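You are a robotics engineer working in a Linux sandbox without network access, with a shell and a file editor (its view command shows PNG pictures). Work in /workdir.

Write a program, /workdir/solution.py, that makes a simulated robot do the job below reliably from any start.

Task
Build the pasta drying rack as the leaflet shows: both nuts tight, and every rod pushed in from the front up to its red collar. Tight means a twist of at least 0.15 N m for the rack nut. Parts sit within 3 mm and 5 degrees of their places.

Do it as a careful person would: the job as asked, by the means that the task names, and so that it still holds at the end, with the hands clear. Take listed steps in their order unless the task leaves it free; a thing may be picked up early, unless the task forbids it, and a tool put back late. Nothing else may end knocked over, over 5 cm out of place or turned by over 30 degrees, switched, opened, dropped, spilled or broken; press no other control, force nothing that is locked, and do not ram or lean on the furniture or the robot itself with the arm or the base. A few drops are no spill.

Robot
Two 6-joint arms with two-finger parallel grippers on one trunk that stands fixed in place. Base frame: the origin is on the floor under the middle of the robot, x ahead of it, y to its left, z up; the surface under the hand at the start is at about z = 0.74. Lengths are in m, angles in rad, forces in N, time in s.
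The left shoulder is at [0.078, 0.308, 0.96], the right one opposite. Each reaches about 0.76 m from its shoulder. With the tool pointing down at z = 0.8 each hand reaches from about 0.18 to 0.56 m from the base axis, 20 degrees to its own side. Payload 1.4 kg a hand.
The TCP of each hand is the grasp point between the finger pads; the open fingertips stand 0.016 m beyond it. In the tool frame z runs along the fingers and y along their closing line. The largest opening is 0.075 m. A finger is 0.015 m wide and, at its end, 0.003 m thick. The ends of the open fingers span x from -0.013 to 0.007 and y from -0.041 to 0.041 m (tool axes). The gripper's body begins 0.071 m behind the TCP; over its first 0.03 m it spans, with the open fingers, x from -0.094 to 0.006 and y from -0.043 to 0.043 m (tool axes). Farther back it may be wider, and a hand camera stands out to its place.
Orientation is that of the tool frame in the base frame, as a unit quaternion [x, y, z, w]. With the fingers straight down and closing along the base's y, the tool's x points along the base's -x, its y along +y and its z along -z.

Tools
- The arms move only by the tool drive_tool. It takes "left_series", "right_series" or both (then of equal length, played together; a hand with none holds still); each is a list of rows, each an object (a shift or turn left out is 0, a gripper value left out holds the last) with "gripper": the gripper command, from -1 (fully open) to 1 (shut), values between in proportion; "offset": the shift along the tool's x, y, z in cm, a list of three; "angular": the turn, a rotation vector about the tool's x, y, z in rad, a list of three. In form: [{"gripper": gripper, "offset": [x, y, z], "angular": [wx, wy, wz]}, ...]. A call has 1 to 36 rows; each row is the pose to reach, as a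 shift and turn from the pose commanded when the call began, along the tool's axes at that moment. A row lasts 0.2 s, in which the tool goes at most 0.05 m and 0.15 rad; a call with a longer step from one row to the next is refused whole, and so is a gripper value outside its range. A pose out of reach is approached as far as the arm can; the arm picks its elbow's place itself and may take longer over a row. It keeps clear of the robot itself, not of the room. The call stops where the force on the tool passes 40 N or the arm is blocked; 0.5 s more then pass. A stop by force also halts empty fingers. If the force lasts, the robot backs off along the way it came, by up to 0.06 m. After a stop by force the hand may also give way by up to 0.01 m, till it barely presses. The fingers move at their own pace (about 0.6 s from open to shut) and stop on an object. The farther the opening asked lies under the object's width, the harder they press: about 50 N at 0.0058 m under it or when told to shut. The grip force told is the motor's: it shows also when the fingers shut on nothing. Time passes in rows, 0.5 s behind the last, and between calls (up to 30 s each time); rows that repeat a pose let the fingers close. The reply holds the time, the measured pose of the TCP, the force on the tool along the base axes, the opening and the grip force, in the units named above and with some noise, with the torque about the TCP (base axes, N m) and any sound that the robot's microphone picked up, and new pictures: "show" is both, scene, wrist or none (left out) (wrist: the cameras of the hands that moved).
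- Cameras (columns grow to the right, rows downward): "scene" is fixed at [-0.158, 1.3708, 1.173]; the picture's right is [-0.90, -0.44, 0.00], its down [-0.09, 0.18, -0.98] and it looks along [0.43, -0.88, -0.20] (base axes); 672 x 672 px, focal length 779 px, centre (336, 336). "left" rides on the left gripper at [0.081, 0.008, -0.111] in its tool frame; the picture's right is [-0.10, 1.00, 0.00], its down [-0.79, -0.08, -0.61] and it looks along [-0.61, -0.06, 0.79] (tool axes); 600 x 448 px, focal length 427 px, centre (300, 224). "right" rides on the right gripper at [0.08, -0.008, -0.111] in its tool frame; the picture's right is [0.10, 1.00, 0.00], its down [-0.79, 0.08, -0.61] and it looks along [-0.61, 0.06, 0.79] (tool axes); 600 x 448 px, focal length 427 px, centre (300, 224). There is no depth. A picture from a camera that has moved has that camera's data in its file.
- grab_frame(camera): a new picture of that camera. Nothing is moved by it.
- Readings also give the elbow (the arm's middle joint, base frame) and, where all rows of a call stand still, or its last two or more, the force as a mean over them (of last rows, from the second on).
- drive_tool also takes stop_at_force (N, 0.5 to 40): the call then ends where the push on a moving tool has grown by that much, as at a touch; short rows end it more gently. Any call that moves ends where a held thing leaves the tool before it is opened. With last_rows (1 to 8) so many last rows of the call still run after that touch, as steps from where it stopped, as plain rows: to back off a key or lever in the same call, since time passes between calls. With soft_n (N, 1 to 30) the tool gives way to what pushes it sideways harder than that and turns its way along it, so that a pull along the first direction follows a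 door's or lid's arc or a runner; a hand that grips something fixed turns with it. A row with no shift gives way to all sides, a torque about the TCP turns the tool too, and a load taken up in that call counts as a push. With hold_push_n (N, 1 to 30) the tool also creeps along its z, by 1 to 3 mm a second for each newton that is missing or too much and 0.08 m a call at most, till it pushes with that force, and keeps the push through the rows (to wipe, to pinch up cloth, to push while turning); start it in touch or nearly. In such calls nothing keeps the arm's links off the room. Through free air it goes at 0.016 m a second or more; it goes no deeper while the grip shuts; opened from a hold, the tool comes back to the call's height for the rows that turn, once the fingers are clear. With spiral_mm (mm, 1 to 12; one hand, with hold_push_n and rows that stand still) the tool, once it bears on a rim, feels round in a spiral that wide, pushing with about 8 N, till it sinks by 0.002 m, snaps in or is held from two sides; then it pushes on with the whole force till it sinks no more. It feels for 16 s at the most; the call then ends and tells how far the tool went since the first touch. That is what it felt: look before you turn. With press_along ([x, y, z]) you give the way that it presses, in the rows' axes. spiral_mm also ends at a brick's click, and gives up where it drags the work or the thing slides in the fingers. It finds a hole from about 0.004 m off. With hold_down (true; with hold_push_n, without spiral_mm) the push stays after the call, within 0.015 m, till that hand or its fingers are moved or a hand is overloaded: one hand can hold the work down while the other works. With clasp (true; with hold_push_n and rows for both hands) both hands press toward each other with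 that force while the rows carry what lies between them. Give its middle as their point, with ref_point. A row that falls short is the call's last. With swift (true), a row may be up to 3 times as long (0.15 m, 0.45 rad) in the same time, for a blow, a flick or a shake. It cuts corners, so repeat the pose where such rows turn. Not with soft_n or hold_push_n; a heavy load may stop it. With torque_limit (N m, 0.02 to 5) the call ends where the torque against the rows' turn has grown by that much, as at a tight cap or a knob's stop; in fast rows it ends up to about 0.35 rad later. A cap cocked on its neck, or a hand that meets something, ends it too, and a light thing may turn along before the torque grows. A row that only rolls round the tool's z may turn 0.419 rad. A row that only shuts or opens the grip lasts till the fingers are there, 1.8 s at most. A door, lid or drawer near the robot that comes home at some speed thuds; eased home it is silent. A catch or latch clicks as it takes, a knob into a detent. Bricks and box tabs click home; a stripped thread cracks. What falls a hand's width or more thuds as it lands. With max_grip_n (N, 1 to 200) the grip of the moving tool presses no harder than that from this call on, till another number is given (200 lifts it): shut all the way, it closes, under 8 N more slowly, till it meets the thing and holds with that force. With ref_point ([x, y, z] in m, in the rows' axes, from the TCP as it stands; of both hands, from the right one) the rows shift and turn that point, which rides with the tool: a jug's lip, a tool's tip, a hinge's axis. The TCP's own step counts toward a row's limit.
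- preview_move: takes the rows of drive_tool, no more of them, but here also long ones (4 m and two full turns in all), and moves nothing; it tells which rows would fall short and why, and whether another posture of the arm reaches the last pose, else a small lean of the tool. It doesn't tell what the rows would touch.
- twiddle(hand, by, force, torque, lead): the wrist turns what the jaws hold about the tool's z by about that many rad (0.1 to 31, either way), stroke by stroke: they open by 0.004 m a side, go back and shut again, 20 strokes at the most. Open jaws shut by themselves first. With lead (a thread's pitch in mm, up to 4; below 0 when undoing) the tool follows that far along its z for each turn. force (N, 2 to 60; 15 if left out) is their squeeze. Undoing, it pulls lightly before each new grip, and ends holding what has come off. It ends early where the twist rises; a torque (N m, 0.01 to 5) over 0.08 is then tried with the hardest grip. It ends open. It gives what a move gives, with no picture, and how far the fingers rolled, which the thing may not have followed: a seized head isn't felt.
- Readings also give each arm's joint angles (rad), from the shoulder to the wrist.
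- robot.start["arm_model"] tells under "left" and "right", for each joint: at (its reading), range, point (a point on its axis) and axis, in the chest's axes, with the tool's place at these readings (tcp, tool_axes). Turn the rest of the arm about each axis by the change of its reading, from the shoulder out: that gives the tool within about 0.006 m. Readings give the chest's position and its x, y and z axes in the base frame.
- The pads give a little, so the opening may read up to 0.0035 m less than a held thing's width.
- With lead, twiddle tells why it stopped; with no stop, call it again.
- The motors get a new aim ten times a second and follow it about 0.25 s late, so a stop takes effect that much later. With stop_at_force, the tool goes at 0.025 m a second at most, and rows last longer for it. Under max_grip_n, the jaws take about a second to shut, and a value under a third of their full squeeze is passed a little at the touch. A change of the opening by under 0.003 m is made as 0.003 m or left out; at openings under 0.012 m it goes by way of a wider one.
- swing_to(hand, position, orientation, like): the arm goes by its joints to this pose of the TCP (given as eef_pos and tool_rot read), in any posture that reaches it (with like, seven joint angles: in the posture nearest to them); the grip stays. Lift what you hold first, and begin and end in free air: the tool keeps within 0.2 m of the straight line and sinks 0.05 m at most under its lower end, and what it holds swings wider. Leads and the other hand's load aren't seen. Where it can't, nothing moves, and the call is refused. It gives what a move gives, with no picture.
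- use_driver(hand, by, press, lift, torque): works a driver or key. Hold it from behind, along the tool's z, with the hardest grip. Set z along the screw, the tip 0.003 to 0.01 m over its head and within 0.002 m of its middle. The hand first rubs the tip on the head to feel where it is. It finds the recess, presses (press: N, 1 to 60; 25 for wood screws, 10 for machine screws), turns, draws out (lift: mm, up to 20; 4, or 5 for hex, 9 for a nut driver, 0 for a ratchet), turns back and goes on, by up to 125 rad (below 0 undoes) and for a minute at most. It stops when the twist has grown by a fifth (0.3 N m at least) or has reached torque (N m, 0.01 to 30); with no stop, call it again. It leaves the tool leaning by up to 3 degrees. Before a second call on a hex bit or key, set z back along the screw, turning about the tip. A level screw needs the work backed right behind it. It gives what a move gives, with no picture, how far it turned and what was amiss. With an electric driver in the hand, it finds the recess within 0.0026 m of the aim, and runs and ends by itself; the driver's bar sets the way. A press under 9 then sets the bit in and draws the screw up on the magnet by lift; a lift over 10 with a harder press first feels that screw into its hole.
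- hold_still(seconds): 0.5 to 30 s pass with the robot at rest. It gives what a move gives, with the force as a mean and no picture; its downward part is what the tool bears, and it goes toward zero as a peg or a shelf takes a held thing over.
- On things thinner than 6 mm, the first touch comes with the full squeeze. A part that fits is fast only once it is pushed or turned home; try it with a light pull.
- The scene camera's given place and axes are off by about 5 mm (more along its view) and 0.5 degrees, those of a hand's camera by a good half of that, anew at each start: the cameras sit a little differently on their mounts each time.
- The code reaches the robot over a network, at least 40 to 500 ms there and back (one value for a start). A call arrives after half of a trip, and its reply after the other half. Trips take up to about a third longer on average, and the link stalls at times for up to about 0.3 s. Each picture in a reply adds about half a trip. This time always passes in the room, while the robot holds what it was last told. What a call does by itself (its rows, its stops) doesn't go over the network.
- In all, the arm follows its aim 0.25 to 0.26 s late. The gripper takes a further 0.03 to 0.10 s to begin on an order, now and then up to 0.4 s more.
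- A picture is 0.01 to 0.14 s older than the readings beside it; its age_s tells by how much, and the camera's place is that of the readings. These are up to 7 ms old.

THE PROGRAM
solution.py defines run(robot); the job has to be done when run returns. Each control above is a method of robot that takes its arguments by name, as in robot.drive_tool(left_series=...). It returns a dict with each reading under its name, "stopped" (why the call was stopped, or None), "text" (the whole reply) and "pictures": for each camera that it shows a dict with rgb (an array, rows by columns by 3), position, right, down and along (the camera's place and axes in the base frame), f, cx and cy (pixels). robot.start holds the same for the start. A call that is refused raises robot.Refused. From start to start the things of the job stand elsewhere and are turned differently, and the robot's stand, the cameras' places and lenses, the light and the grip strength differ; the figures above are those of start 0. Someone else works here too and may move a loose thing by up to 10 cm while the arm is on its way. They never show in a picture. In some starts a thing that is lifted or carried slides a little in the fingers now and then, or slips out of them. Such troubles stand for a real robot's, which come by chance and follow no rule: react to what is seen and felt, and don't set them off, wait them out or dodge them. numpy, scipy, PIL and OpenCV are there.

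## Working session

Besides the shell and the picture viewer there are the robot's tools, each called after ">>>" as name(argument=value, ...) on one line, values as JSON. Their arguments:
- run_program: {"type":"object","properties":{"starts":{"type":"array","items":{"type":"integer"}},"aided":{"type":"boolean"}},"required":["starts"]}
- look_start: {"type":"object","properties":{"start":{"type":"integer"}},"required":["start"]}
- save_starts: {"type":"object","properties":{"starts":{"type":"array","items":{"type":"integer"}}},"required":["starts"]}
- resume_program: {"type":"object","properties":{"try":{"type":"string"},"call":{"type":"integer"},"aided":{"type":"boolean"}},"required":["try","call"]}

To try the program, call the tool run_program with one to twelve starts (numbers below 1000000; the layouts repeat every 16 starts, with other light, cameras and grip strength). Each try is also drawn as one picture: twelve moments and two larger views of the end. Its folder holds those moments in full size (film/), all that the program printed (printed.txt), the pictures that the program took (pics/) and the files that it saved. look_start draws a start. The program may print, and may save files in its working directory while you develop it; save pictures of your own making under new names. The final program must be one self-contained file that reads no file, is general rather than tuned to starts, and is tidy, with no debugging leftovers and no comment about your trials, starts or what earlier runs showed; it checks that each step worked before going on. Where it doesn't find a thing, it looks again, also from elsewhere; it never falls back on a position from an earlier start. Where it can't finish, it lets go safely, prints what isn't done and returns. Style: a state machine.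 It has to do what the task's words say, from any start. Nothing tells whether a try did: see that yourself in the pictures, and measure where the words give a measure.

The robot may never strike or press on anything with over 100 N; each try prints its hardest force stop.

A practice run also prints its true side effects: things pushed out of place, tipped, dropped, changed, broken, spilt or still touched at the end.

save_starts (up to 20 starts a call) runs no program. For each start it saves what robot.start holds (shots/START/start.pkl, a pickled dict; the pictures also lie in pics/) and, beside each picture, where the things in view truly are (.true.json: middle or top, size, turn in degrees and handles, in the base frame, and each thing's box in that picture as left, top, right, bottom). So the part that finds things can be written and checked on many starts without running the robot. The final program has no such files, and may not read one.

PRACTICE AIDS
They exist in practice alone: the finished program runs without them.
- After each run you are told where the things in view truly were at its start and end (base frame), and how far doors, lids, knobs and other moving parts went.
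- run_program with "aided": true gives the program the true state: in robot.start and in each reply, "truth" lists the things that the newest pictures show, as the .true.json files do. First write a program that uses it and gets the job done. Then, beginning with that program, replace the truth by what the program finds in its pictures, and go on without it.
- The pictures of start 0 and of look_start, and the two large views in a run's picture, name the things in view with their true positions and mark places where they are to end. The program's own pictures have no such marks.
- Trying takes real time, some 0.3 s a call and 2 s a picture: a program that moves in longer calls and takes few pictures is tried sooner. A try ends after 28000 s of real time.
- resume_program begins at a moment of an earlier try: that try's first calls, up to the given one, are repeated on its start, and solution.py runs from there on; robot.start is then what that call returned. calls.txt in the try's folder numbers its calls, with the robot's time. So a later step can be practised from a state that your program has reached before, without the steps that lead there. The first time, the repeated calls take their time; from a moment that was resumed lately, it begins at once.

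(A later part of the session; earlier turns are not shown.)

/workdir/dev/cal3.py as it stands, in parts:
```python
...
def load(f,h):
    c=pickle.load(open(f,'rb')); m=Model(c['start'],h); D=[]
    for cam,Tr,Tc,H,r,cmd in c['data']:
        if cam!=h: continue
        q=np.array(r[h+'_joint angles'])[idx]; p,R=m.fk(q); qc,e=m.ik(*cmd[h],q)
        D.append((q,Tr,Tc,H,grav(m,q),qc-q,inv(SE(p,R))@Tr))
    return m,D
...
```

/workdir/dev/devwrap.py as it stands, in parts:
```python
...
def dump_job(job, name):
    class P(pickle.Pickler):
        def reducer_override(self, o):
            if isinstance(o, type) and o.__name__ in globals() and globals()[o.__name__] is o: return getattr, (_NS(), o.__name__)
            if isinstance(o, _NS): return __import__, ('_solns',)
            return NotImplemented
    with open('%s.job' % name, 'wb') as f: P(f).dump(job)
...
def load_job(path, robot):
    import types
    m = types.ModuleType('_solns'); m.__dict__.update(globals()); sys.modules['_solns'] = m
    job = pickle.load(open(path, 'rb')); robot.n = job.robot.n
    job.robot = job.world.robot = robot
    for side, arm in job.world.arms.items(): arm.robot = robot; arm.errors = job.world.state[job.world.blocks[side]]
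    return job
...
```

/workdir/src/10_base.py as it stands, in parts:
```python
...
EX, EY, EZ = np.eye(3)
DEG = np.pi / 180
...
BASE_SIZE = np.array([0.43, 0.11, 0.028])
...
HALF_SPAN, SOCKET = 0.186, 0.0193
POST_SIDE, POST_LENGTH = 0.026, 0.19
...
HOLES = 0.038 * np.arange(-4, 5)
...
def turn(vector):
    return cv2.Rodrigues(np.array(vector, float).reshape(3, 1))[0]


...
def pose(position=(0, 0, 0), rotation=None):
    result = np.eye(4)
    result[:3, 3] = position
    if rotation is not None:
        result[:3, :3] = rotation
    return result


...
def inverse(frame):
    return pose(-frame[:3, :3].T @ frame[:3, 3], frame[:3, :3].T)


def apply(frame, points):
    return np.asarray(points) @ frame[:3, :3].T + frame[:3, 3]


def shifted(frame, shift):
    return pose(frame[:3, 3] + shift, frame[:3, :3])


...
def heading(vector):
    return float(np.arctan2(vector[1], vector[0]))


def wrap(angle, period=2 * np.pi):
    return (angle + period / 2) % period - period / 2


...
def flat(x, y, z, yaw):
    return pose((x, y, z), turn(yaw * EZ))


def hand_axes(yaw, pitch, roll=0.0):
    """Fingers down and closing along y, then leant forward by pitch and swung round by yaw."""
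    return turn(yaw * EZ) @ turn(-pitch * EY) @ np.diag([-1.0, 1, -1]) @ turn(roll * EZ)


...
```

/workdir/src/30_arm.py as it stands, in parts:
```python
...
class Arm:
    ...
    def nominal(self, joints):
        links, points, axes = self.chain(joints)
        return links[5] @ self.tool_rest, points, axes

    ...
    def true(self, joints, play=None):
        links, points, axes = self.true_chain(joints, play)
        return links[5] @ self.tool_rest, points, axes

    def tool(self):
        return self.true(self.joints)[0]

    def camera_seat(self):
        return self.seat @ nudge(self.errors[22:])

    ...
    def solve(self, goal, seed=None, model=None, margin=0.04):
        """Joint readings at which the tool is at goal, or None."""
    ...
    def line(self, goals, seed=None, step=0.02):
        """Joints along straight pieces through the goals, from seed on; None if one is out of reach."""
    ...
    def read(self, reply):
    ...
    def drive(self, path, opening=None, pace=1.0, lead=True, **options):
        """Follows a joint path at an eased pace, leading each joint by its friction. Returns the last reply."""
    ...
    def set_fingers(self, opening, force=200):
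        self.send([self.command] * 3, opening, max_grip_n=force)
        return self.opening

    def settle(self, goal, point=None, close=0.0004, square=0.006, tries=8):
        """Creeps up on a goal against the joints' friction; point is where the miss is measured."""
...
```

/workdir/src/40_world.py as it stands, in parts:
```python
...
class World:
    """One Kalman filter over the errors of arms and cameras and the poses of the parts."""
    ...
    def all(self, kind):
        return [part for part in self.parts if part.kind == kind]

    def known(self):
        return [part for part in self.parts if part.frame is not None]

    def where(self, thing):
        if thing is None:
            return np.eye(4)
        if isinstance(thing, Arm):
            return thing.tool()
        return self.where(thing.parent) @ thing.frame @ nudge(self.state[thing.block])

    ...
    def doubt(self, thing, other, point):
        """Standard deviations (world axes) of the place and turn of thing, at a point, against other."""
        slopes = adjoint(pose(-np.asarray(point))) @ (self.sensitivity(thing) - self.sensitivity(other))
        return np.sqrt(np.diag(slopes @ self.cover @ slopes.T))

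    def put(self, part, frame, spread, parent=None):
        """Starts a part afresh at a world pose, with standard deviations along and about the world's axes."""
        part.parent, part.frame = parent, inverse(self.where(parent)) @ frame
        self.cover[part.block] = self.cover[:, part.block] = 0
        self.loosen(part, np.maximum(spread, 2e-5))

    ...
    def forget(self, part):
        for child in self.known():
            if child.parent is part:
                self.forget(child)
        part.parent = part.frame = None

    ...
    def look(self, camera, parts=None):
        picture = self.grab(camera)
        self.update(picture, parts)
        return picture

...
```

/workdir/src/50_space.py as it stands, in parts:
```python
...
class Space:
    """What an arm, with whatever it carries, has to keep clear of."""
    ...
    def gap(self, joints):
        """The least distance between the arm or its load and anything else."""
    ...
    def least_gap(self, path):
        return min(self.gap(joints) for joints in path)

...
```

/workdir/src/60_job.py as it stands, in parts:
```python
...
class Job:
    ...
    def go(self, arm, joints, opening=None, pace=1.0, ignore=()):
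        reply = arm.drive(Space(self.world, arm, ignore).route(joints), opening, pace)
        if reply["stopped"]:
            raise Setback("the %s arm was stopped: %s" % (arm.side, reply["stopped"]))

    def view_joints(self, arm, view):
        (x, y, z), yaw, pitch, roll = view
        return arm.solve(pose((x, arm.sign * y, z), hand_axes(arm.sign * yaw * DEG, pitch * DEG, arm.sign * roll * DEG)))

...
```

```bash
cd /workdir && cat src/50_space.py src/60_job.py; cat dev/build.sh dev/devwrap.py dev/hooks.py dev/x1.py
```

```text
# ---------------------------------------------------------------- free space

class Space:
    """What an arm, with whatever it carries, has to keep clear of."""
    ROBOT_STAND = [Box(None, (0.26, 0.9, 0.08), (0.035, 0, 0.82)), Box(None, (0.09, 0.09, 0.8), (-0.05, 0, 1.25))]

    def __init__(self, world, arm, ignore=(), carried=None, opening=None, partner_at=None):
        self.arm, self.opening = arm, opening
        if carried is None:
            carried = [(part, part.frame) for part in world.known() if part.parent is arm]
        self.carried = carried
        still = [part for part in world.known() if part not in ignore and part not in dict(carried)]
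        frames = [world.where(part) for part in still]
        solids = [(frame @ solid.frame, solid) for part, frame in zip(still, frames) for solid in part.solids]
        solids += [(solid.frame, solid) for solid in self.ROBOT_STAND]
        self.locals = np.array([inverse(frame) for frame, _ in solids])
        self.halves = np.array([solid.half for _, solid in solids])
        clouds = [apply(frame, part.cloud) for part, frame in zip(still, frames)]
        clouds += [apply(solid.frame, solid.cloud()) for solid in self.ROBOT_STAND]
        self.cloud = np.vstack(clouds)
        self.partner_cloud = np.vstack([apply(frame, hull.skin) for frame, hull in arm.partner.hulls(partner_at)])

    def gap_of(self, points):
        local = np.einsum("sij,nj->sni", self.locals[:, :3, :3], points) + self.locals[:, None, :3, 3]
        return min((np.abs(local) - self.halves[:, None]).max(2).min(), points[:, 2].min() - TABLE)

    def gap(self, joints):
        """The least distance between the arm or its load and anything else."""
        hulls = self.arm.hulls(joints, self.opening)
        gaps = [self.gap_of(np.vstack([apply(frame, hull.points) for frame, hull in hulls[:8] + hulls[9:]]))]
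        for frame, hull in hulls:
            local = inverse(frame)
            gaps += [hull.distance(apply(local, self.cloud)), hull.distance(apply(local, self.partner_cloud)) - 0.01]
        gaps.append(hulls[8][1].distance(apply(inverse(hulls[8][0]) @ hulls[-1][0], hulls[-1][1].points)))
        for part, grip in self.carried:
            frame = hulls[-1][0] @ grip
            points = apply(frame, part.cloud)
            gaps.append(self.gap_of(points))
            gaps += [hull.distance(apply(inverse(link), points)) for link, hull in hulls[8:10]]
            for solid in part.solids:
                local = inverse(frame @ solid.frame)
                gaps += [solid.distance(apply(local, self.cloud)).min(),
                         solid.distance(apply(local, self.partner_cloud)).min() - 0.01]
        return min(gaps)

    def least_gap(self, path):
        return min(self.gap(joints) for joints in path)

    def straight(self, start, end, margin):
        count = int(np.abs(end - start).max() / 0.04) + 2
        path = np.linspace(start, end, count)
        order = sorted(range(1, count), key=lambda i: -(i & -i))
        return list(path[1:]) if all(self.gap(path[i]) > margin for i in order) else None

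    def route(self, end, margin=0.015):
        """A joint path from the arm's place to end, by way of raised and drawn-back postures if need be."""
        arm, start = self.arm, self.arm.joints
        margin = min(margin, 0.8 * self.gap(start) - 0.001, 0.8 * self.gap(end) - 0.001)
        path = self.straight(start, end, margin)
        if path:
            return path
        random = np.random.default_rng(0)
        trees = [[(start, [])], [(end, [])]]
        for count in range(600):
            grown, other = trees[count % 2], trees[1 - count % 2]
            joints, way = grown[random.integers(len(grown)) if count > 40 else 0]
            shift = random.normal(0, 0.04, 3) + [-0.03, 0, 0.04]
            step = np.linalg.lstsq(arm.jacobian(joints), np.r_[shift, random.normal(0, 0.1, 3)], rcond=0.05)[0]
            via = np.clip(joints + step * min(1, 0.6 / np.abs(step).max()), *(arm.limits + [0.04, -0.04]).T)
            leg = self.gap(via) > margin and self.straight(joints, via, margin)
            if not leg:
                continue
            grown.append((via, way + leg))
            goal, back = min(other, key=lambda node: norm(node[0] - via) + 0.02 * len(node[1]))
            bridge = self.straight(via, goal, margin)
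            if bridge:
                path = [grown[0][0]] + way + leg + bridge[:-1] + back[::-1] + [other[0][0]]
                return (path if count % 2 == 0 else path[::-1])[1:]
        raise Setback("no free way for the %s arm" % arm.side)


# ---------------------------------------------------------------- finding things

class Map:
    """What several pictures agree on, seen from above."""
    CELL, LOW, SHAPE = 0.0025, np.array([0.12, -0.7]), (280, 600)

    def __init__(self, pictures):
        self.pictures = pictures
        self.cells = np.moveaxis(np.indices(self.SHAPE), 0, -1) * self.CELL + self.LOW
        self.layers = {}

    def evidence(self, kind, height):
        """From -1 (no picture shows the material there) to 1 (all do)."""
        if (kind, height) not in self.layers:
            points = np.dstack([self.cells, np.full(self.SHAPE, height)])
            total, count = 0, 0.3
            for picture in self.pictures:
                seen = apply(inverse(picture.frame), points)
                pixels = picture.project(seen)
                share = picture.is_free(pixels) * (seen[..., 2] > 0.05) * (0.6 if picture.camera == "scene" else 1)
                total = total + share * (2 * picture.sample(pixels, likeness(picture.image, kind)) - 1)
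                count = count + share
            self.layers[kind, height] = (total / count).astype(np.float32)
        return self.layers[kind, height]

    def read(self, layer, places):
        cells = ((places - self.LOW) / self.CELL)[..., ::-1].astype(np.float32)
        return cv2.remap(layer, cells.reshape(len(cells), -1, 2), None, cv2.INTER_LINEAR).reshape(places.shape[:-1])

    def spots(self, layer, radius, least):
        """The middles of small patches, best first."""
        smooth = cv2.GaussianBlur(layer, (0, 0), radius / self.CELL / 2)
        peaks = (smooth >= cv2.dilate(smooth, np.ones((11, 11), np.uint8))) & (smooth > least)
        return self.cells[peaks][np.argsort(-smooth[peaks])]

    def bar(self, layer, length, width, places=None, ahead=0.0):
        """Score, place and yaw of the best fitting rectangle; its middle lies ahead of the place."""
        if places is None:
            places = self.cells[::2, ::2][cv2.blur(layer, (3, 3))[::2, ::2] > 0]
        if not len(places):
            return -1.0, None, None
        along = np.linspace(-0.47, 0.47, 16) * length
        inside = [(x, y * width) for x in along for y in (-0.35, 0, 0.35)]
        around = [(x, y * (width / 2 + 0.011)) for x in along for y in (-1, 1)]
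        around += [(x * (length / 2 + out), y * width) for x in (-1, 1) for out in (0.008, 0.018) for y in (-0.3, 0.3)]
        offsets, best = np.array(inside + around) + [ahead, 0], (-1.0, None, None)
        for yaw in np.arange(0, 360 if ahead else 180, 2) * DEG:
            values = self.read(layer, places[:30000, None] + offsets @ turn(yaw * EZ)[:2, :2].T)
            scores = values[:, :len(inside)].mean(1) - values[:, len(inside):].mean(1)
            if scores.max() > best[0]:
                best = float(scores.max()), places[scores.argmax()], yaw
        return best


# ---------------------------------------------------------------- the job

LYING = np.array([0.004, 0.004, 0.0001, 0.0002, 0.0002, 2 * DEG])


class Job:
    # Where the left hand looks from: TCP, then yaw, pitch and roll in degrees. The right hand mirrors it.
    VIEWS = [((0.28, 0.40, 0.98), 0, 0, 0), ((0.27, 0.30, 0.98), -35, 10, 0), ((0.28, 0.15, 0.97), -10, 5, 0),
             ((0.30, 0.15, 0.99), 20, 25, 0), ((0.26, 0.20, 0.93), -20, -15, 0), ((0.30, 0.22, 0.94), -70, 10, 0),
             ((0.32, 0.20, 1.02), -25, 30, 30), ((0.28, 0.38, 0.93), 10, -10, -30)]
    HOME = ((0.26, 0.46, 1.0), 10, 10, 0)

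    def __init__(self, robot):
        self.robot = robot
        self.world = World(robot)
        self.arms = list(self.world.arms.values())
        self.base, self.beam, self.rest = (self.world.all(kind)[0] for kind in ("base", "beam", "rest"))
        self.posts, self.nuts, self.rods = (self.world.all(kind) for kind in ("post", "nut", "rod"))

    def go(self, arm, joints, opening=None, pace=1.0, ignore=()):
        reply = arm.drive(Space(self.world, arm, ignore).route(joints), opening, pace)
        if reply["stopped"]:
            raise Setback("the %s arm was stopped: %s" % (arm.side, reply["stopped"]))

    def view_joints(self, arm, view):
        (x, y, z), yaw, pitch, roll = view
        return arm.solve(pose((x, arm.sign * y, z), hand_axes(arm.sign * yaw * DEG, pitch * DEG, arm.sign * roll * DEG)))

    def park(self, arm):
        self.go(arm, self.view_joints(arm, self.HOME), 0.002)

    def find_base(self, plan):
        score, place, yaw = plan.bar(plan.evidence("brown", TABLE + 0.024), *BASE_SIZE[:2])
        if score > 0.5:
            yaw = np.pi / 2 + wrap(yaw - np.pi / 2, np.pi)
            self.world.put(self.base, flat(*place, TABLE + BASE_SIZE[2] / 2, yaw), LYING * [5, 5, 1, 1, 1, 2])
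        dbg('base', score, place, dg(yaw))

    def find_parts(self, plan):
        world = self.world

        def new(kind, place, apart):
            return all(norm(world.where(part)[:2, 3] - place) > apart for part in world.known() if part.kind == kind)

        def spare(kind):
            return next((part for part in world.all(kind) if part.frame is None), None)

        if spare("beam"):
            score, place, yaw = plan.bar(plan.evidence("wood", TABLE + 0.018), *BEAM_SIZE[:2])
            dbg('beam', score, place, yaw and dg(yaw))
            if score > 0.8:
                world.put(self.beam, flat(*place, TABLE + BEAM_SIZE[2] / 2, np.pi / 2 + wrap(yaw - np.pi / 2, np.pi)), LYING)
        if spare("post"):
            layers = np.array([plan.evidence("wood", TABLE + height) for height in (0.04, 0.065, 0.09, 0.13, 0.17)])
            places = plan.spots((layers.min(0) + layers.mean(0)) / 2, 0.012, 0.2)[:4]
            dbg('posts', places)
            for a, b in itertools.combinations(places, 2):
                if abs(norm(a - b) - 0.18) < 0.02 and spare("post"):
                    yaw = heading(a - b)
                    world.put(self.rest, flat(*(a + b) / 2, TABLE + REST_SIZE[2] / 2, yaw), LYING)
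                    for post, place in zip(self.posts, (a, b)):
                        world.put(post, flat(*place, TABLE + REST_SIZE[2], yaw), [0.004, 0.004, 0.0005, 0.005, 0.005, DEG])
        for place in plan.spots(plan.evidence("green", TABLE + 0.014), 0.012, 0.3):
            if spare("nut") and new("nut", place, 0.025):
                world.put(spare("nut"), flat(*place, TABLE, 0), LYING)
                dbg('nut', place)
        wood = np.maximum(plan.evidence("wood", ROD_LEVEL), plan.evidence("red", ROD_LEVEL))
        for place in plan.spots(plan.evidence("red", ROD_LEVEL), 0.005, -0.3):
            collar = (COLLAR_BACK + COLLAR_FRONT) / 2
            near = place + np.array(list(itertools.product((-0.002, 0, 0.002), repeat=2)))
            score, place, yaw = plan.bar(wood, 2 * ROD_HALF, ROD_RADIUS, near, -collar)
            frame = flat(*place, ROD_LEVEL, yaw) @ pose(-collar * EX)
            dbg('rod', score, place, dg(yaw))
            if score > 0.5 and spare("rod") and new("rod", frame[:2, 3], 0.012):
                world.put(spare("rod"), frame, [0.003, 0.003, 0.0003, 0.002, 0.002, 2 * DEG])

    def survey(self):
        world = self.world
        for arm in self.arms:
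            self.go(arm, self.view_joints(arm, self.VIEWS[0]), 0.002)
        pictures = [world.grab("scene")]
        for arm in self.arms:
            self.go(arm, self.view_joints(arm, self.VIEWS[1]))
            pictures.append(world.grab(arm.side))
        self.find_base(Map(pictures))
        for picture in pictures:
            world.update(picture)
        for views in (self.VIEWS[2:5], self.VIEWS[5:] + self.VIEWS[:1]):
            for arm in self.arms:
                for view in views:
                    joints = self.view_joints(arm, view)
                    if joints is not None and Space(world, arm).gap(joints) > 0.02:
                        self.go(arm, joints)
                        pictures.append(world.look(arm.side))
                    else: dbg('skip', view, joints)
                self.park(arm)
            pictures.append(world.look("scene"))
            self.find_parts(Map(pictures[3:]))
#!/bin/bash
# build.sh final | dev [extra files]
cd /workdir
if [ "$1" = final ]; then cat src/*.py > solution.py; else shift; cat src/*.py dev/devwrap.py "$@" > solution.py; fi
python3 -m py_compile solution.py && wc -l solution.py


# ---------------------------------------------------------------- DEV ONLY
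import pickle, os, sys, traceback, time
np.set_printoptions(precision=4, suppress=True, linewidth=170)
_LOG = []
def dbg(*a):
    with open('dbg.txt', 'a') as f: print(*a, file=f)
def mm(v): return (np.asarray(v) * 1000).round(1)
def dg(v): return np.degrees(v).round(2)
class Rec:
    def __init__(s, r):
        s._r = r; s.Refused = r.Refused; s.start = r.start; s.n = 0; s.last = r.start; s.truth = {}
        _LOG.append(('start', None, s._pack(r.start)))
    def _pack(s, rep):
        for t in rep.get('truth', []): s.truth.setdefault(t['name'], [])
        out = dict(rep)
        out['pictures'] = {c: dict(p, rgb=cv2.imencode('.png', p['rgb'], [cv2.IMWRITE_PNG_COMPRESSION, 1])[1]) for c, p in rep.get('pictures', {}).items()}
        return out
    def __getattr__(s, name):
        if name.startswith('_'): raise AttributeError(name)
        def f(**kw):
            rep = getattr(s._r, name)(**kw); s.n += 1; s.last = rep
            _LOG.append((name, kw, s._pack(rep)))
            head = rep['text'].split('clock:')[0].strip()
            if name != 'grab_frame' and (rep.get('stopped') or head or 'sound' in rep['text']):
                dbg('   [call %d %s t=%s] stopped=%s | %s | %s' % (s.n, name, rep.get('clock'), rep.get('stopped'), head, [l for l in rep['text'].split('\n') if 'sound' in l]))
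            return rep
        return f
    def __getstate__(s): return {'n': s.n}
    def __setstate__(s, d): s.__dict__.update(d)
def dump_job(job, name):
    class P(pickle.Pickler):
        def reducer_override(self, o):
            if isinstance(o, type) and o.__name__ in globals() and globals()[o.__name__] is o: return getattr, (_NS(), o.__name__)
            if isinstance(o, _NS): return __import__, ('_solns',)
            return NotImplemented
    with open('%s.job' % name, 'wb') as f: P(f).dump(job)
class _NS: pass
def load_job(path, robot):
    import types
    m = types.ModuleType('_solns'); m.__dict__.update(globals()); sys.modules['_solns'] = m
    job = pickle.load(open(path, 'rb')); robot.n = job.robot.n
    job.robot = job.world.robot = robot
    for side, arm in job.world.arms.items(): arm.robot = robot; arm.errors = job.world.state[job.world.blocks[side]]
    return job
_run = globals().get('run')
def run(robot):
    r = Rec(robot); t0 = time.time()
    try: (globals().get('dev_main') or _run)(r)
    except Exception: dbg(traceback.format_exc()); print(traceback.format_exc()[-600:])
    finally:
        pickle.dump(_LOG, open('log.pkl', 'wb')); dbg('real s', round(time.time() - t0), 'calls', r.n)

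_update = World.update
_PICN = [0]
def draw_fit(world, picture, S=1):
    im = cv2.resize(np.clip(picture.image, 0, 255).astype(np.uint8), None, fx=S, fy=S, interpolation=cv2.INTER_CUBIC)
    cs, _ = cv2.findContours(1 - picture.free, cv2.RETR_LIST, cv2.CHAIN_APPROX_SIMPLE)
    cv2.drawContours(im, [c * S for c in cs], -1, (0, 120, 255), 1)
    frames = {part: world.where(part) for part in world.known()}
    for part in world.known():
        for shape, pixels, normals, _ in world.edge_points(picture, part, frames):
            off, sc = picture.find_edges(pixels, normals, shape.kind, shape.outer, 3)
            for u, ok in zip(pixels, ((sc > 0.2) & (np.abs(off) < 1.5)).any(1)):
                cv2.circle(im, tuple(np.round(((u + 0.5) * S - 0.5) * 16).astype(int).tolist()), int(10 * S), (0, 255, 0) if ok else (255, 0, 255), -1, cv2.LINE_AA, 4)
    return im
def _upd(self, picture, parts=None):
    before = picture.frame.copy(); t0 = time.process_time()
    _update(self, picture, parts)
    d = difference(picture.frame, before)
    agg = {}
    for p in (self.known() if parts is None else parts):
        if p.expected: agg.setdefault(p.kind, []).append('%d/%d' % (p.matched, p.expected))
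    _PICN[0] += 1
    dbg('  pic %d c%d %s jump %s %s %.1fs' % (_PICN[0], self.robot.n, picture.camera, mm(d[:3]), dg(d[3:]), time.process_time() - t0), ' '.join(k + ':' + ','.join(v) for k, v in agg.items()))
    os.makedirs('fit', exist_ok=True); cv2.imwrite('fit/%03d.jpg' % _PICN[0], draw_fit(self, picture)[..., ::-1], [cv2.IMWRITE_JPEG_QUALITY, 92])
World.update = _upd
def truth_report(job, kinds=None):
    names = {'base': 'rack base', 'beam': 'rack beam', 'post': 'rack post', 'nut': 'rack nut', 'rod': 'drying rod', 'rest': 'post rest'}
    tr = job.robot.last.get('truth', [])
    for p in job.world.known():
        if kinds and p.kind not in kinds: continue
        T = job.world.where(p); c = apply(T, {'post': (0, 0, 0.104), 'nut': (0, 0, 0.01)}.get(p.kind, (0, 0, 0)))
        cand = [t for t in tr if t['name'] == names[p.kind]]
        if cand:
            t = min(cand, key=lambda t: norm(c - t['centre']))
            dbg('   truth', p.kind, t['centre'], t['yaw'], t['tilt'], 'est-true', mm(c - t['centre']), 'yaw', dg(heading(T[:3, 0])))
        else: dbg('   est', p.kind, c)

def dev_main(robot):
    job = Job(robot); job.survey()
    job.world.look('scene'); truth_report(job)
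    for a in job.arms: dbg(a.side, mm(a.errors))
    dump_job(job, 'c%d' % robot.n)
    arm = job.arms[0]; rng = np.random.default_rng(1)
    for k in range(8):
        g = pose(np.array([0.3, 0.3, 1.0]) + rng.normal(0, 0.02, 3), hand_axes(rng.normal(0, 0.2), 0.5))
        arm.drive(arm.line([g])); n = robot.n; e0 = difference(g, arm.tool())
        e = arm.settle(g); dbg('settle', mm(e0[:3]), dg(e0[3:]), robot.n - n, mm(e), dg(difference(g, arm.tool())[3:]))
```

```bash
cd /workdir && ls runs/005_start0 runs/005_start0/fit | head -60; cat shots/0/pics/*scene.true.json | head -c 2500; ls shots/0/pics
```

```text
runs/005_start0:
c42.job
calls.txt
dbg.txt
film
film.png
fit
log.pkl
pics
printed.txt
solution.py

runs/005_start0/fit:
001.jpg
002.jpg
003.jpg
004.jpg
005.jpg
006.jpg
007.jpg
008.jpg
009.jpg
010.jpg
011.jpg
012.jpg
013.jpg
014.jpg
015.jpg
016.jpg
017.jpg
018.jpg
019.jpg
020.jpg
{"time_s": 0.0, "things": [{"name": "rack base", "centre": [0.381, -0.014, 0.754], "size": [0.43, 0.11, 0.028], "yaw": 89.0, "tilt": 0, "foot_top_z": [0.74, 0.768], "box": [326, 363, 462, 437]}, {"name": "rack post", "centre": [0.501, 0.163, 0.87], "size": [0.026, 0.026, 0.244], "yaw": -69.0, "tilt": 0, "foot_top_z": [0.748, 0.992], "box": [295, 282, 312, 407]}, {"name": "rack post", "centre": [0.567, -0.005, 0.87], "size": [0.026, 0.026, 0.244], "yaw": -69.0, "tilt": 0, "foot_top_z": [0.748, 0.992], "box": [311, 325, 322, 382]}, {"name": "rack beam", "centre": [0.259, 0.018, 0.752], "size": [0.41, 0.03, 0.024], "yaw": -95.0, "tilt": 0, "foot_top_z": [0.74, 0.764], "box": [399, 383, 479, 447]}, {"name": "drying rod", "centre": [0.492, 0.373, 0.759], "size": [0.017, 0.017, 0.24], "yaw": -105.0, "tilt": 90, "foot_top_z": [0.749, 0.769], "box": [196, 426, 302, 465]}, {"name": "drying rod",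 "centre": [0.483, 0.339, 0.759], "size": [0.017, 0.017, 0.24], "yaw": -105.0, "tilt": 90, "foot_top_z": [0.749, 0.769], "box": [212, 421, 318, 459]}, {"name": "drying rod", "centre": [0.475, 0.308, 0.759], "size": [0.017, 0.017, 0.24], "yaw": -105.0, "tilt": 90, "foot_top_z": [0.749, 0.769], "box": [227, 417, 332, 453]}, {"name": "drying rod", "centre": [0.466, 0.276, 0.759], "size": [0.017, 0.017, 0.24], "yaw": -105.0, "tilt": 90, "foot_top_z": [0.749, 0.769], "box": [241, 413, 346, 447]}, {"name": "drying rod", "centre": [0.433, -0.31, 0.759], "size": [0.017, 0.017, 0.24], "yaw": -105.0, "tilt": 90, "foot_top_z": [0.749, 0.769], "box": [385, 350, 472, 369]}, {"name": "drying rod", "centre": [0.425, -0.342, 0.759], "size": [0.017, 0.017, 0.24], "yaw": -105.0, "tilt": 90, "foot_top_z": [0.749, 0.769], "box": [393, 348, 480, 367]}, {"name": "drying rod", "centre": [0.416, -0.374, 0.759], "size": [0.017, 0.017, 0.24], "yaw": -105.0, "tilt": 90, "foot_top_z": [0.749, 0.769], "box": [401, 346, 487, 364]}, {"name": "drying rod", "centre": [0.407, -0.406, 0.759], "size": [0.017, 0.017, 0.24], "yaw": -105.0, "tilt": 90, "foot_top_z": [0.749, 0.769], "box": [409, 344, 494, 362]}, {"name": "drying rod", "centre": [0.398, -0.439, 0.759], "size": [0.017, 0.017, 0.24], "yaw": -105.0, "tilt": 90, "foot_top_z": [0.749, 0.769], "box": [417, 341, 502, 359]}, {"name": "rack nut", "centre": [0.253, 0.316, 0.75], "size": [0.028, 0.028, 0.02], "yaw": -93.0, "tilt": 0, "foot_top_z": [0.74, 0.76], "box": [390, 453, 409, 470]}, {"name": "rod cradle", "centre": [0.479, 0.324, 0.75], "size": [0.142000_left.json
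000_left.png
000_left.true.json
000_right.json
000_right.png
000_right.true.json
000_scene.json
000_scene.png
000_scene.true.json
```

View /workdir/start0/pics/000_scene.png

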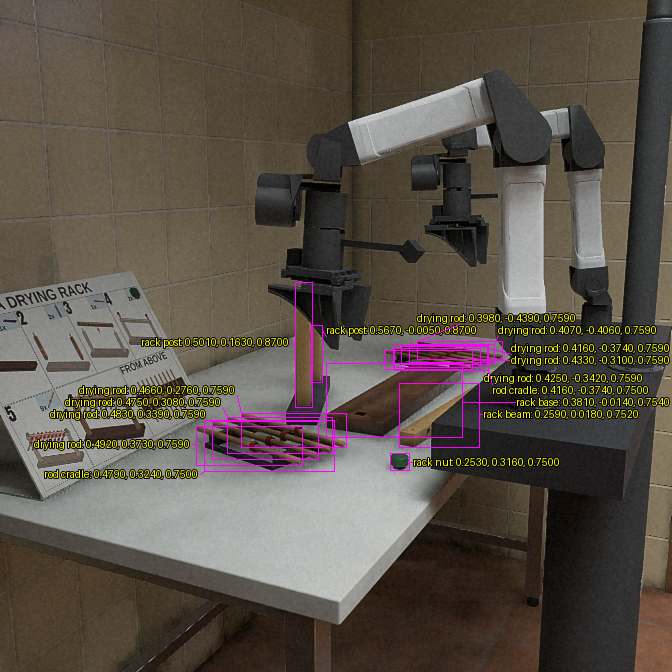

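```bash
cd /workdir && cat > dev/off.py <<'EOF'
"""offline helpers: exec the sources, build a Job with true part poses for a saved start"""
import glob, json, pickle, sys
for f in sorted(glob.glob('/workdir/src/*.py')): exec(compile(open(f).read(), f, 'exec'))
np.set_printoptions(precision=4, suppress=True, linewidth=170)
def dbg(*a): pass
def mm(v): return (np.asarray(v) * 1000).round(1)
def dg(v): return np.degrees(v).round(1)
class Fake:
    def __init__(s, n): s.start = pickle.load(open('/workdir/shots/%d/start.pkl' % n, 'rb'))
def truth(n):
    out = []
    for c in ('scene', 'left', 'right'):
        for t in json.load(open('/workdir/shots/%d/pics/000_%s.true.json' % (n, c)))['things']:
            if not any(u['name'] == t['name'] and u['centre'] == t['centre'] for u in out): out.append(t)
    return out
def true_job(n):
    job = Job(Fake(n)); w = job.world; z = np.zeros(6)
    for t in truth(n):
        c, yaw = t['centre'], t['yaw'] * DEG
        k = {'rack base': 'base', 'rack beam': 'beam', 'rack post': 'post', 'rack nut': 'nut', 'drying rod': 'rod', 'post rest': 'rest'}.get(t['name'])
        if not k: continue
        p = next(p for p in w.all(k) if p.frame is None)
        if k in ('base', 'beam', 'rest'): yaw = np.pi / 2 + wrap(yaw - np.pi / 2, np.pi)
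        if k == 'rod': yaw = wrap(yaw + np.pi / 2, np.pi)
        w.put(p, flat(c[0], c[1], {'post': 0.766, 'nut': 0.74}.get(k, c[2]), yaw), z)
    return job
EOF
cat > dev/ik1.py <<'EOF'
exec(open('/workdir/dev/off.py').read())
for n in range(16):
    job = true_job(n); w = job.world; B = w.where(job.base)
    if n == 0: print(job.arms[0].limits)
    if job.beam.frame is None: print(n, 'no beam'); continue
    M = w.where(job.beam); out = []
    for arm in job.arms:
        s = ''
        for lean in (-30, -20, 0, 20, 30, 35, 40, 45):
            grip = pose((0, 0, 0.006), hand_axes(np.pi if arm.sign > 0 else 0, lean * DEG))
            ok = [arm.solve(F @ grip) is not None for F in (M, shifted(B, 0.258 * EZ))]
            s += ' %d:%s%s' % (lean, 'p' if ok[0] else '-', 'P' if ok[1] else '-')
        out.append(s)
    print(n, B[:2, 3], M[:2, 3], '|'.join(out))
EOF
python3 dev/ik1.py
```

```text
[[-2.5831  3.0194]
 [-1.5359  2.0595]
 [ 0.0349  3.0543]
 [-1.5359  1.5359]
 [ 0.0349  3.1067]
 [-2.0595  2.0595]]
0 [ 0.381 -0.014] [0.259 0.018]  -30:p- -20:p- 0:p- 20:pP 30:pP 35:pP 40:pP 45:pP| -30:-- -20:p- 0:p- 20:pP 30:pP 35:pP 40:pP 45:pP
1 [0.381 0.093] [0.247 0.085]  -30:p- -20:p- 0:p- 20:pP 30:pP 35:pP 40:pP 45:pP| -30:-- -20:-- 0:p- 20:p- 30:p- 35:pP 40:pP 45:pP
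2 [0.447 0.044] [0.286 0.026]  -30:p- -20:p- 0:p- 20:p- 30:pP 35:pP 40:pP 45:pP| -30:-- -20:p- 0:p- 20:p- 30:p- 35:p- 40:pP 45:pP
3 [0.475 0.031] [0.368 0.031]  -30:-- -20:p- 0:p- 20:p- 30:p- 35:pP 40:pP 45:pP| -30:-- -20:-- 0:p- 20:p- 30:p- 35:p- 40:p- 45:pP
4 [0.47  0.021] [0.323 0.028]  -30:p- -20:p- 0:p- 20:p- 30:p- 35:pP 40:pP 45:pP| -30:-- -20:p- 0:p- 20:p- 30:p- 35:p- 40:p- 45:pP
5 [0.368 0.14 ] [0.243 0.123]  -30:p- -20:p- 0:p- 20:pP 30:pP 35:pP 40:pP 45:pP| -30:-- -20:-- 0:p- 20:p- 30:p- 35:p- 40:pP 45:pP
6 [0.395 0.039] [0.263 0.085]  -30:p- -20:p- 0:p- 20:pP 30:pP 35:pP 40:pP 45:pP| -30:-- -20:-- 0:p- 20:p- 30:pP 35:pP 40:pP 45:pP
7 [ 0.377 -0.053] [ 0.607 -0.143]  -30:-- -20:-- 0:-- 20:-- 30:-P 35:-P 40:-P 45:-P| -30:-- -20:-- 0:-- 20:-P 30:-P 35:-P 40:-P 45:-P
8 [0.392 0.006] [0.246 0.007]  -30:p- -20:p- 0:p- 20:pP 30:pP 35:pP 40:pP 45:pP| -30:p- -20:p- 0:p- 20:p- 30:pP 35:pP 40:pP 45:pP
9 [0.442 0.152] [0.303 0.15 ]  -30:p- -20:p- 0:p- 20:pP 30:pP 35:pP 40:pP 45:pP| -30:-- -20:-- 0:-- 20:p- 30:p- 35:p- 40:p- 45:p-
10 [0.474 0.03 ] [ 0.373 -0.021]  -30:-- -20:-- 0:p- 20:p- 30:p- 35:pP 40:pP 45:pP| -30:-- -20:p- 0:p- 20:p- 30:p- 35:p- 40:p- 45:pP
11 [0.471 0.001] [ 0.345 -0.023]  -30:-- -20:p- 0:p- 20:p- 30:p- 35:p- 40:pP 45:pP| -30:-- -20:p- 0:p- 20:p- 30:p- 35:p- 40:pP 45:pP
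12 [0.383 0.125] [0.239 0.098]  -30:p- -20:p- 0:p- 20:pP 30:pP 35:pP 40:pP 45:pP| -30:-- -20:-- 0:p- 20:p- 30:p- 35:p- 40:pP 45:pP
13 [0.373 0.001] [0.229 0.007]  -30:p- -20:p- 0:p- 20:pP 30:pP 35:pP 40:pP 45:pP| -30:p- -20:p- 0:p- 20:pP 30:pP 35:pP 40:pP 45:pP
14 [0.498 0.167] [0.337 0.121]  -30:p- -20:p- 0:p- 20:p- 30:p- 35:p- 40:p- 45:p-| -30:-- -20:-- 0:-- 20:p- 30:p- 35:p- 40:p- 45:p-
15 [ 0.508 -0.013] [ 0.356 -0.005]  -30:-- -20:p- 0:p- 20:p- 30:p- 35:p- 40:p- 45:p-| -30:-- -20:p- 0:p- 20:p- 30:p- 35:p- 40:p- 45:p-
```

```bash
cd /workdir && cat > dev/ik2.py <<'EOF'
exec(open('/workdir/dev/off.py').read())
for n in range(16):
    job = true_job(n); w = job.world; B = w.where(job.base)
    T = truth(n); yaws = [t['yaw'] for t in T if t['name'] in ('rack base', 'rack beam')]
    M = shifted(B, 0.258 * EZ); out = []
    for arm in job.arms:
        for roll in (-90, 90):
            s = ''
            for yaw in range(-60, 61, 15):
                grip = pose((0, 0, 0), hand_axes(-np.pi / 2 + yaw * DEG, np.pi / 2, roll * DEG))
                s += 'P' if arm.solve(M @ grip) is not None else '-'
            out.append(s)
    print(n, B[:2, 3], dg(heading(B[:3, 0])), yaws, ' '.join(out))
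print('rods: per hole (right to left), pitches 0,15,30,45 feasible')
for n in (5, 12, 13, 7, 1, 14, 15):
    job = true_job(n); w = job.world; B = w.where(job.base)
    for p in w.known():
        if p.kind != 'base': w.forget(p)
    for arm in job.arms:
        arm.partner.joints = job.view_joints(arm.partner, ((0.2, 0.55, 1.0), 50, 0, 0))
        for gx in (-0.04, 0.03):
            out = []
            for h in HOLES:
                seat = B @ flat(h, 0, 0.216, -np.pi / 2); s = ''
                for pitch in (0, 15, 30, 45):
                    grip = pose((gx, 0, 0.003), hand_axes(0, pitch * DEG))
                    sp = Space(w, arm, carried=[(job.rods[0], inverse(grip))], opening=0.01)
                    qs = [arm.solve(seat @ pose((d, 0, 0)) @ grip) for d in (-0.14, min(0, -0.04 - gx))]
                    s += '-' if any(q is None for q in qs) else ('P' if sp.least_gap(qs) > 0.003 else 'c')
                out.append(s)
            print(n, arm.side[0], '%5.2f' % gx, ' '.join(out))
EOF
python3 dev/ik2.py
```

```text
0 [ 0.381 -0.014] 89.0 [89.0, -95.0] PPPPPP--- PPPPPP--- ---PPPPPP ---PPPPPP
1 [0.381 0.093] 91.0 [-89.0, -86.0] PPPPPP--- PPPPPP--- ---PPPPPP ---PPPPPP
2 [0.447 0.044] 89.0 [-91.0, -94.0] PPPPPPP-- PPPPPPP-- ---PPPPPP ---PPPPPP
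3 [0.475 0.031] 91.0 [-89.0, -85.0] PPPPPPP-- PPPPPPP-- ---PPPPPP --PPPPPPP
4 [0.47  0.021] 95.0 [-85.0, 95.0] PPPPPP--- PPPPPP--- --PPPPPPP --PPPPPPP
5 [0.368 0.14 ] 90.0 [-90.0, -100.0] PPPPPPP-- PPPPPP--- ----PPPPP ----PPPPP
6 [0.395 0.039] 88.0 [-92.0, -101.0] PPPPPP--- PPPPPP--- ---PPPPPP ---PPPPPP
7 [ 0.377 -0.053] 79.0 [-101.0, -83.0] PPPPPP--- PPPPPP--- ----PPPPP ----PPPPP
8 [0.392 0.006] 94.0 [-86.0, -90.0] PPPPPP--- PPPPPP--- ---PPPPPP ---PPPPPP
9 [0.442 0.152] 94.0 [94.0, -91.0] PPPPPPP-- PPPPPPP-- ---PPPPPP ---PPPPPP
10 [0.474 0.03 ] 91.0 [-89.0, -91.0] PPPPPPP-- PPPPPPP-- ---PPPPPP --PPPPPPP
11 [0.471 0.001] 92.0 [-88.0, -98.0] PPPPPP--- PPPPPP--- --PPPPPPP --PPPPPPP
12 [0.383 0.125] 91.0 [91.0, -91.0] PPPPPP--- PPPPPP--- ---PPPPPP ---PPPPPP
13 [0.373 0.001] 93.0 [-87.0, -90.0] PPPPPP--- PPPPPP--- ---PPPPPP ---PPPPPP
14 [0.498 0.167] 89.0 [-91.0, -97.0] PPPPPPPP- PPPPPPPP- ----PPPPP ---PPPPPP
15 [ 0.508 -0.013] 91.0 [-89.0, -95.0] PPPPPPP-- PPPPPPP-- --PPPPPPP --PPPPPPP
rods: per hole (right to left), pitches 0,15,30,45 feasible
5 l -0.04 -PPP PPPP PPPP PPPP PPPP PPPP PPPP Pccc cccc
5 l  0.03 -PPP PPPP PPPP PPPP PPPP PPPP PPPP PPPc ccPc
5 r -0.04 PPPP -PPP -PPP --PP ---P ---- ---- ---- ----
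5 r  0.03 PPPP -PPP -PPP --PP ---P ---- ---- ---- ----
12 l -0.04 -PPP -PPP PPPP PPPP PPPP PPPP PPPP PPPc cccc
12 l  0.03 -PPP -PPP PPPP PPPP PPPP PPPP PPPP PPPP ccPc
12 r -0.04 -PPP -PPP -PPP --PP --PP ---P ---- ---- ----
12 r  0.03 -PPP -PPP -PPP --PP --PP ---P ---- ---- ----
13 l -0.04 ---- --PP --PP -PPP -PPP PPPP PPPP PPPP PPPP
13 l  0.03 ---P --PP --PP -PPP -PPP PPPP PPPP PPPP PPPP
13 r -0.04 PPPP PPPP PPPP PPPP -PPP -PPP -PPP --PP ---P
13 r  0.03 PPPP PPPP PPPP PPPP -PPP -PPP -PPP --PP ---P
7 l -0.04 ---P --PP --PP -PPP -PPP -PPP -PPP PPPP PPPP
7 l  0.03 ---P --PP --PP -PPP -PPP -PPP -PPP PPPP PPPP
7 r -0.04 PPPP PPPP PPPP PPPP PPPP -PPP -PPP --PP ----
7 r  0.03 PPPP PPPP PPPP PPPP PPPP -PPP -PPP --PP ---P
1 l -0.04 -PPP -PPP -PPP PPPP PPPP PPPP PPPP PPPP PPPc
1 l  0.03 -PPP -PPP -PPP PPPP PPPP PPPP PPPP PPPP PPPP
1 r -0.04 PPPP -PPP -PPP -PPP --PP --PP ---P ---- ----
1 r  0.03 PPPP -PPP -PPP -PPP --PP --PP ---P ---- ----
14 l -0.04 --PP -PPP -PPP -PPP -PPP -PPP -PPP -PPP -PPP
14 l  0.03 --PP -PPP -PPP -PPP -PPP -PPP -PPP -PPP -PPP
14 r -0.04 --PP --PP ---P ---- ---- ---- ---- ---- ----
14 r  0.03 --PP --PP ---P ---- ---- ---- ---- ---- ----
15 l -0.04 ---- ---- ---P ---P --PP --PP -PPP -PPP -PPP
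15 l  0.03 ---- ---- ---P ---P --PP --PP -PPP -PPP -PPP
15 r -0.04 -PPP -PPP -PPP -PPP --PP --PP ---P ---P ----
15 r  0.03 -PPP -PPP -PPP -PPP --PP --PP ---P ---P ----
```

```bash
cd /workdir && cat > dev/an4.py <<'EOF'
exec(open('/workdir/dev/off.py').read())
log = pickle.load(open('/workdir/runs/005_start0/log.pkl', 'rb'))
class R: pass
r = R(); r.start = pickle.load(open('/workdir/shots/0/start.pkl', 'rb'))
w = World(r); arm = w.arms['left']; cmd = arm.nominal(arm.joints)[0]; q = arm.joints.copy(); qc = q.copy()
for i, (name, kw, rep) in enumerate(log):
    if name != 'drive_tool' or 'left_series' not in kw: continue
    row = kw['left_series'][-1]; cmd = cmd @ pose(np.array(row['offset']) / 100, turn(row['angular']))
    before = arm.joints.copy(); arm.read(rep); c0 = qc; qc = arm.solve(cmd, arm.joints, arm.nominal, -0.1)
    if 42 < i < 75: print(i, len(kw['left_series']), 'pull', ' '.join('%5.1f' % v for v in mm(qc - before)) if len(kw['left_series']) < 3 else ' ' * 35, '| moved', ' '.join('%5.1f' % v for v in mm(arm.joints - before)), '| rest', ' '.join('%5.1f' % v for v in mm(qc - arm.joints)))
EOF
python3 dev/an4.py
```

```text
43 8 pull                                     | moved 499.9 -313.5 265.0 -265.5 -119.2 107.8 | rest   8.0  -8.4   6.6  -8.8  -2.2   7.4
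44 2 pull  14.3   6.0  -7.8  -9.9   6.6   7.6 | moved   7.3   0.7  -1.0  -2.8   0.8   0.1 | rest   7.0   5.3  -6.8  -7.1   5.8   7.4
45 2 pull  -4.5   5.3  -8.7   5.1   8.6   7.3 | moved  -1.9   5.3  -0.6   0.2   6.9   1.0 | rest  -2.5   0.0  -8.1   4.9   1.7   6.3
46 2 pull  -4.3 -10.8  -9.4   6.5  -7.6  -4.1 | moved  -1.7  -0.7   0.5  -0.9  -3.2  -0.0 | rest  -2.6 -10.1  -9.9   7.4  -4.4  -4.1
47 2 pull  -4.2 -14.5 -11.7   9.9  -5.3  -4.9 | moved  -2.8  -6.8  -0.3  -0.5  -0.1  -1.0 | rest  -1.4  -7.7 -11.5  10.3  -5.2  -3.8
48 7 pull                                     | moved 111.5  18.8  65.5 -111.2 227.3 426.0 | rest   3.2   8.8   4.8  -6.7   6.2  11.4
49 2 pull   4.4   8.9  -9.6   4.5   6.9  15.8 | moved  -1.0   2.9  -0.7   0.5  -0.7   3.2 | rest   5.4   5.9  -9.0   4.0   7.6  12.6
50 2 pull   6.7  -8.4 -13.0   4.8   9.1  13.7 | moved   5.7   0.4  -1.5   0.1   7.8   8.8 | rest   0.9  -8.8 -11.5   4.7   1.2   4.9
51 2 pull  -6.8 -12.1 -13.9   5.3  -9.7 -10.9 | moved  -1.7  -2.0  -3.6  -0.5  -2.2  -4.9 | rest  -5.1 -10.1 -10.4   5.8  -7.5  -6.0
52 2 pull  -8.4 -11.4   6.9   6.8 -11.6  -8.6 | moved  -2.8  -3.6   0.3   1.9  -5.1  -4.0 | rest  -5.6  -7.8   6.6   4.9  -6.5  -4.6
53 2 pull  -8.9   7.5   7.3  -5.7   4.1   5.8 | moved  -5.3   4.1  -0.6  -0.7   3.8   1.8 | rest  -3.6   3.4   8.0  -5.1   0.3   4.0
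54 2 pull   3.3  -7.3   9.3  -5.1  -6.3  -3.8 | moved   3.3  -0.5   0.5   0.9  -0.8  -1.8 | rest   0.1  -6.9   8.8  -6.0  -5.5  -2.0
55 2 pull   0.0  -8.2   9.7  -7.0  -7.5   5.8 | moved  -1.4  -0.0   0.0   0.0  -3.4   0.1 | rest   1.5  -8.1   9.7  -7.1  -4.1   5.7
56 3 pull                                     | moved  17.7 -40.2 -23.3  60.8   8.2  11.0 | rest  -0.7 -10.0  -3.6   3.5  -0.3   0.7
57 2 pull  -5.9 -10.6  10.8  -7.8  -8.5  -9.7 | moved  -6.9  -3.2   1.0  -1.9 -10.0  -9.0 | rest   1.1  -7.4   9.8  -5.9   1.5  -0.7
58 2 pull  -4.5   7.7  13.7  -6.8   8.0   7.1 | moved  -2.3   1.4   1.0   1.7   3.2   1.9 | rest  -2.2   6.4  12.7  -8.5   4.8   5.2
59 2 pull   3.8   7.4  15.8 -11.1   6.5   5.9 | moved   1.1   0.0  11.1  -6.0   0.6  -0.2 | rest   2.7   7.4   4.7  -5.1   5.9   6.0
60 2 pull   3.6   8.6 -13.0   6.9   7.0   6.9 | moved   1.2   4.2  -2.2   2.5  -0.1   0.0 | rest   2.5   4.3 -10.9   4.4   7.1   6.8
61 2 pull   3.4  -8.7 -16.8   5.4   8.3   7.6 | moved   3.4  -0.4  -6.9   0.5   5.0   3.3 | rest  -0.1  -8.3 -10.0   4.8   3.3   4.4
62 2 pull   3.4 -11.0   6.8   4.8  -7.2  -5.8 | moved  -0.2  -2.8   0.3   0.3  -5.9  -3.0 | rest   3.6  -8.2   6.5   4.5  -1.4  -2.7
63 4 pull                                     | moved  45.6 -95.6  94.6  -6.7  26.5  48.1 | rest   4.2  -3.6   8.3  10.1   8.1  10.2
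64 2 pull   6.5  10.8  -6.1  17.0  10.7  13.2 | moved   0.6   5.3  -0.9   6.8   1.0   3.7 | rest   5.9   5.5  -5.3  10.2   9.7   9.4
65 4 pull                                     | moved -23.9  64.5  -4.9 -54.7 -89.1 -169.0 | rest  -5.1   3.0 -12.9  -6.2  -8.3  -8.0
66 2 pull  -7.8 -11.4 -17.1   5.1 -10.9 -10.1 | moved  -3.1  -3.8  -3.1   0.0  -7.7  -5.8 | rest  -4.7  -7.6 -14.1   5.1  -3.2  -4.3
67 2 pull  -4.7  -9.6 -15.2   6.7   8.2   8.2 | moved  -2.5  -4.4  -2.6   0.6   4.1   1.7 | rest  -2.2  -5.3 -12.6   6.0   4.1   6.5
68 2 pull   5.7   7.6   7.2   6.9   5.0   8.5 | moved   4.3   1.6   3.1  -0.5   3.1   2.2 | rest   1.4   6.0   4.1   7.4   1.9   6.2
69 2 pull   5.4   6.7  -6.7   8.8  -5.5   6.2 | moved   3.1   4.9  -0.0   1.1   0.6   1.8 | rest   2.3   1.8  -6.6   7.8  -6.2   4.4
70 2 pull   3.4  -9.7  -8.2   7.7  -8.9  -5.4 | moved   0.7   0.2  -0.3  -0.5  -3.8  -2.1 | rest   2.7  -9.9  -7.9   8.2  -5.1  -3.3
71 2 pull   2.7 -14.3  -9.2   9.2   4.2  -3.3 | moved   0.3  -5.1   0.4  -0.5   1.8  -3.9 | rest   2.4  -9.2  -9.6   9.7   2.4   0.6
72 2 pull   2.4   5.9 -11.3  11.2  -4.2   8.5 | moved  -0.6   2.8  -1.6   1.7  -1.5  -0.1 | rest   3.1   3.2  -9.7   9.5  -2.6   8.6
73 2 pull   3.1  -7.6  -9.7   9.5   3.9  12.5 | moved   1.0  -0.8   0.0   0.7   4.3   6.2 | rest   2.0  -6.8  -9.8   8.8  -0.3   6.4
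74 5 pull                                     | moved  43.3  29.0 -176.3 159.9 140.5 262.9 | rest   5.4   3.6 -15.6  15.6   5.0   6.4
```

```bash
cd /workdir && cat > dev/xl.py <<'EOF'

def aim_camera(arm, target, azimuth, elevation, distance, below=10):
    """tool pose that puts the camera at azimuth/elevation (deg) from target"""
    way = np.array([np.cos(azimuth * DEG) * np.cos(elevation * DEG), np.sin(azimuth * DEG) * np.cos(elevation * DEG), np.sin(elevation * DEG)])
    axes = hand_axes(azimuth * DEG + np.pi, (90 - elevation + below - 37.7) * DEG)
    return pose(np.array(target) + distance * way - axes @ arm.camera_seat()[:3, 3], axes)
def watch(job, arm, target, azimuth, elevation=20, distance=0.22, below=10):
    best = None
    for da in (0, -10, 10, -20, 20, -35, 35, -50, 50):
        for de in (0, 10, -10, 20):
            for dd in (0, 0.04, 0.08, 0.13):
                q = arm.solve(aim_camera(arm, target, azimuth + da, elevation + de, distance + dd, below))
                cost = abs(da) / 20 + abs(de) / 15 + dd / 0.04
                if q is not None and (best is None or cost < best[0]) and Space(job.world, arm).gap(q) > 0.02: best = cost, q, (da, de, dd)
    dbg('watch', best and best[2])
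    job.go(arm, best[1]); return job.world.look(arm.side)
def hold(job, arm, part, spread=(0.001, 0.001, 0.001, 0.02, 0.02, 0.02)):
    job.world.put(part, job.world.where(part), np.array(spread), arm)
def tr(job, name):
    for t in job.robot.last.get('truth', []):
        if name in t['name']: dbg('   T', {k: v for k, v in t.items() if k not in ('box', 'size')})
def st(arm, tag=''):
    T = arm.tool(); dbg(tag, 'c%d' % arm.robot.n, arm.side, 'tcp', mm(T[:3, 3]), 'lag', mm(arm.command - arm.joints), 'F', arm.force, 'T', arm.torque, 'open', mm(arm.opening))
EOF
cat > dev/x2.py <<'EOF'

def dev_main(robot):
    job = load_job('/workdir/runs/005_start0/c42.job', robot); w = job.world
    L, R = job.arms
    post = max(job.posts, key=lambda p: w.where(p)[1, 3]); P = w.where(post)
    yaw = wrap(heading(P[:3, 0]) + 0.3, np.pi / 2) - 0.3; dbg('yaw', dg(yaw))
    grip = pose(apply(P, (0, 0, POST_LENGTH - 0.02)), hand_axes(yaw, 35 * DEG))
    pre = grip @ pose((0, 0, -0.05))
    job.go(L, L.solve(pre), 0.06); w.look('left')
    P = w.where(post); grip = pose(apply(P, (0, 0, POST_LENGTH - 0.02)), grip[:3, :3])
    L.drive(L.line([grip])); L.settle(grip, tries=2); w.look('left'); st(L)
    L.set_fingers(0); st(L, 'closed'); hold(job, L, post); w.look('left')
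    L.drive(L.line([shifted(L.tool(), 0.06 * EZ)]), pace=0.5); st(L, 'lifted'); w.look('left'); w.look('scene'); tr(job, 'post')
    B = w.where(job.base); seat = B @ pose((HALF_SPAN, 0, BASE_SIZE[2] / 2))
    k = round(wrap(heading(w.where(post)[:3, 0]) - yaw - heading(B[:3, 0])) / (np.pi / 2)); seat = seat @ flat(0, 0, 0, k * np.pi / 2)
    goal = shifted(seat, 0.04 * EZ) @ inverse(post.frame)
    job.go(L, L.solve(goal)); st(L, 'above')
    watch(job, R, seat[:3, 3] + 0.015 * EZ, -120, 25, 0.2, 14); w.look('left'); w.look('scene'); tr(job, 'post')
    watch(job, R, seat[:3, 3] + 0.015 * EZ, -80, 25, 0.2, 14)
    dbg('doubt', mm(w.doubt(post, job.base, seat[:3, 3])))
    dump_job(job, 'c%d' % robot.n)
EOF
dev/build.sh dev dev/hooks.py dev/xl.py dev/x2.py; tail -3 runs/005_start0/calls.txt; sed -n 40,44p runs/005_start0/calls.txt
```

```text
1135 solution.py
94 179.3 s drive_tool
95 180.4 s drive_tool
96 181.5 s drive_tool
40 108.2 s drive_tool
41 108.3 s grab_frame
42 115.9 s grab_frame
43 119.1 s drive_tool
44 120.2 s drive_tool
```

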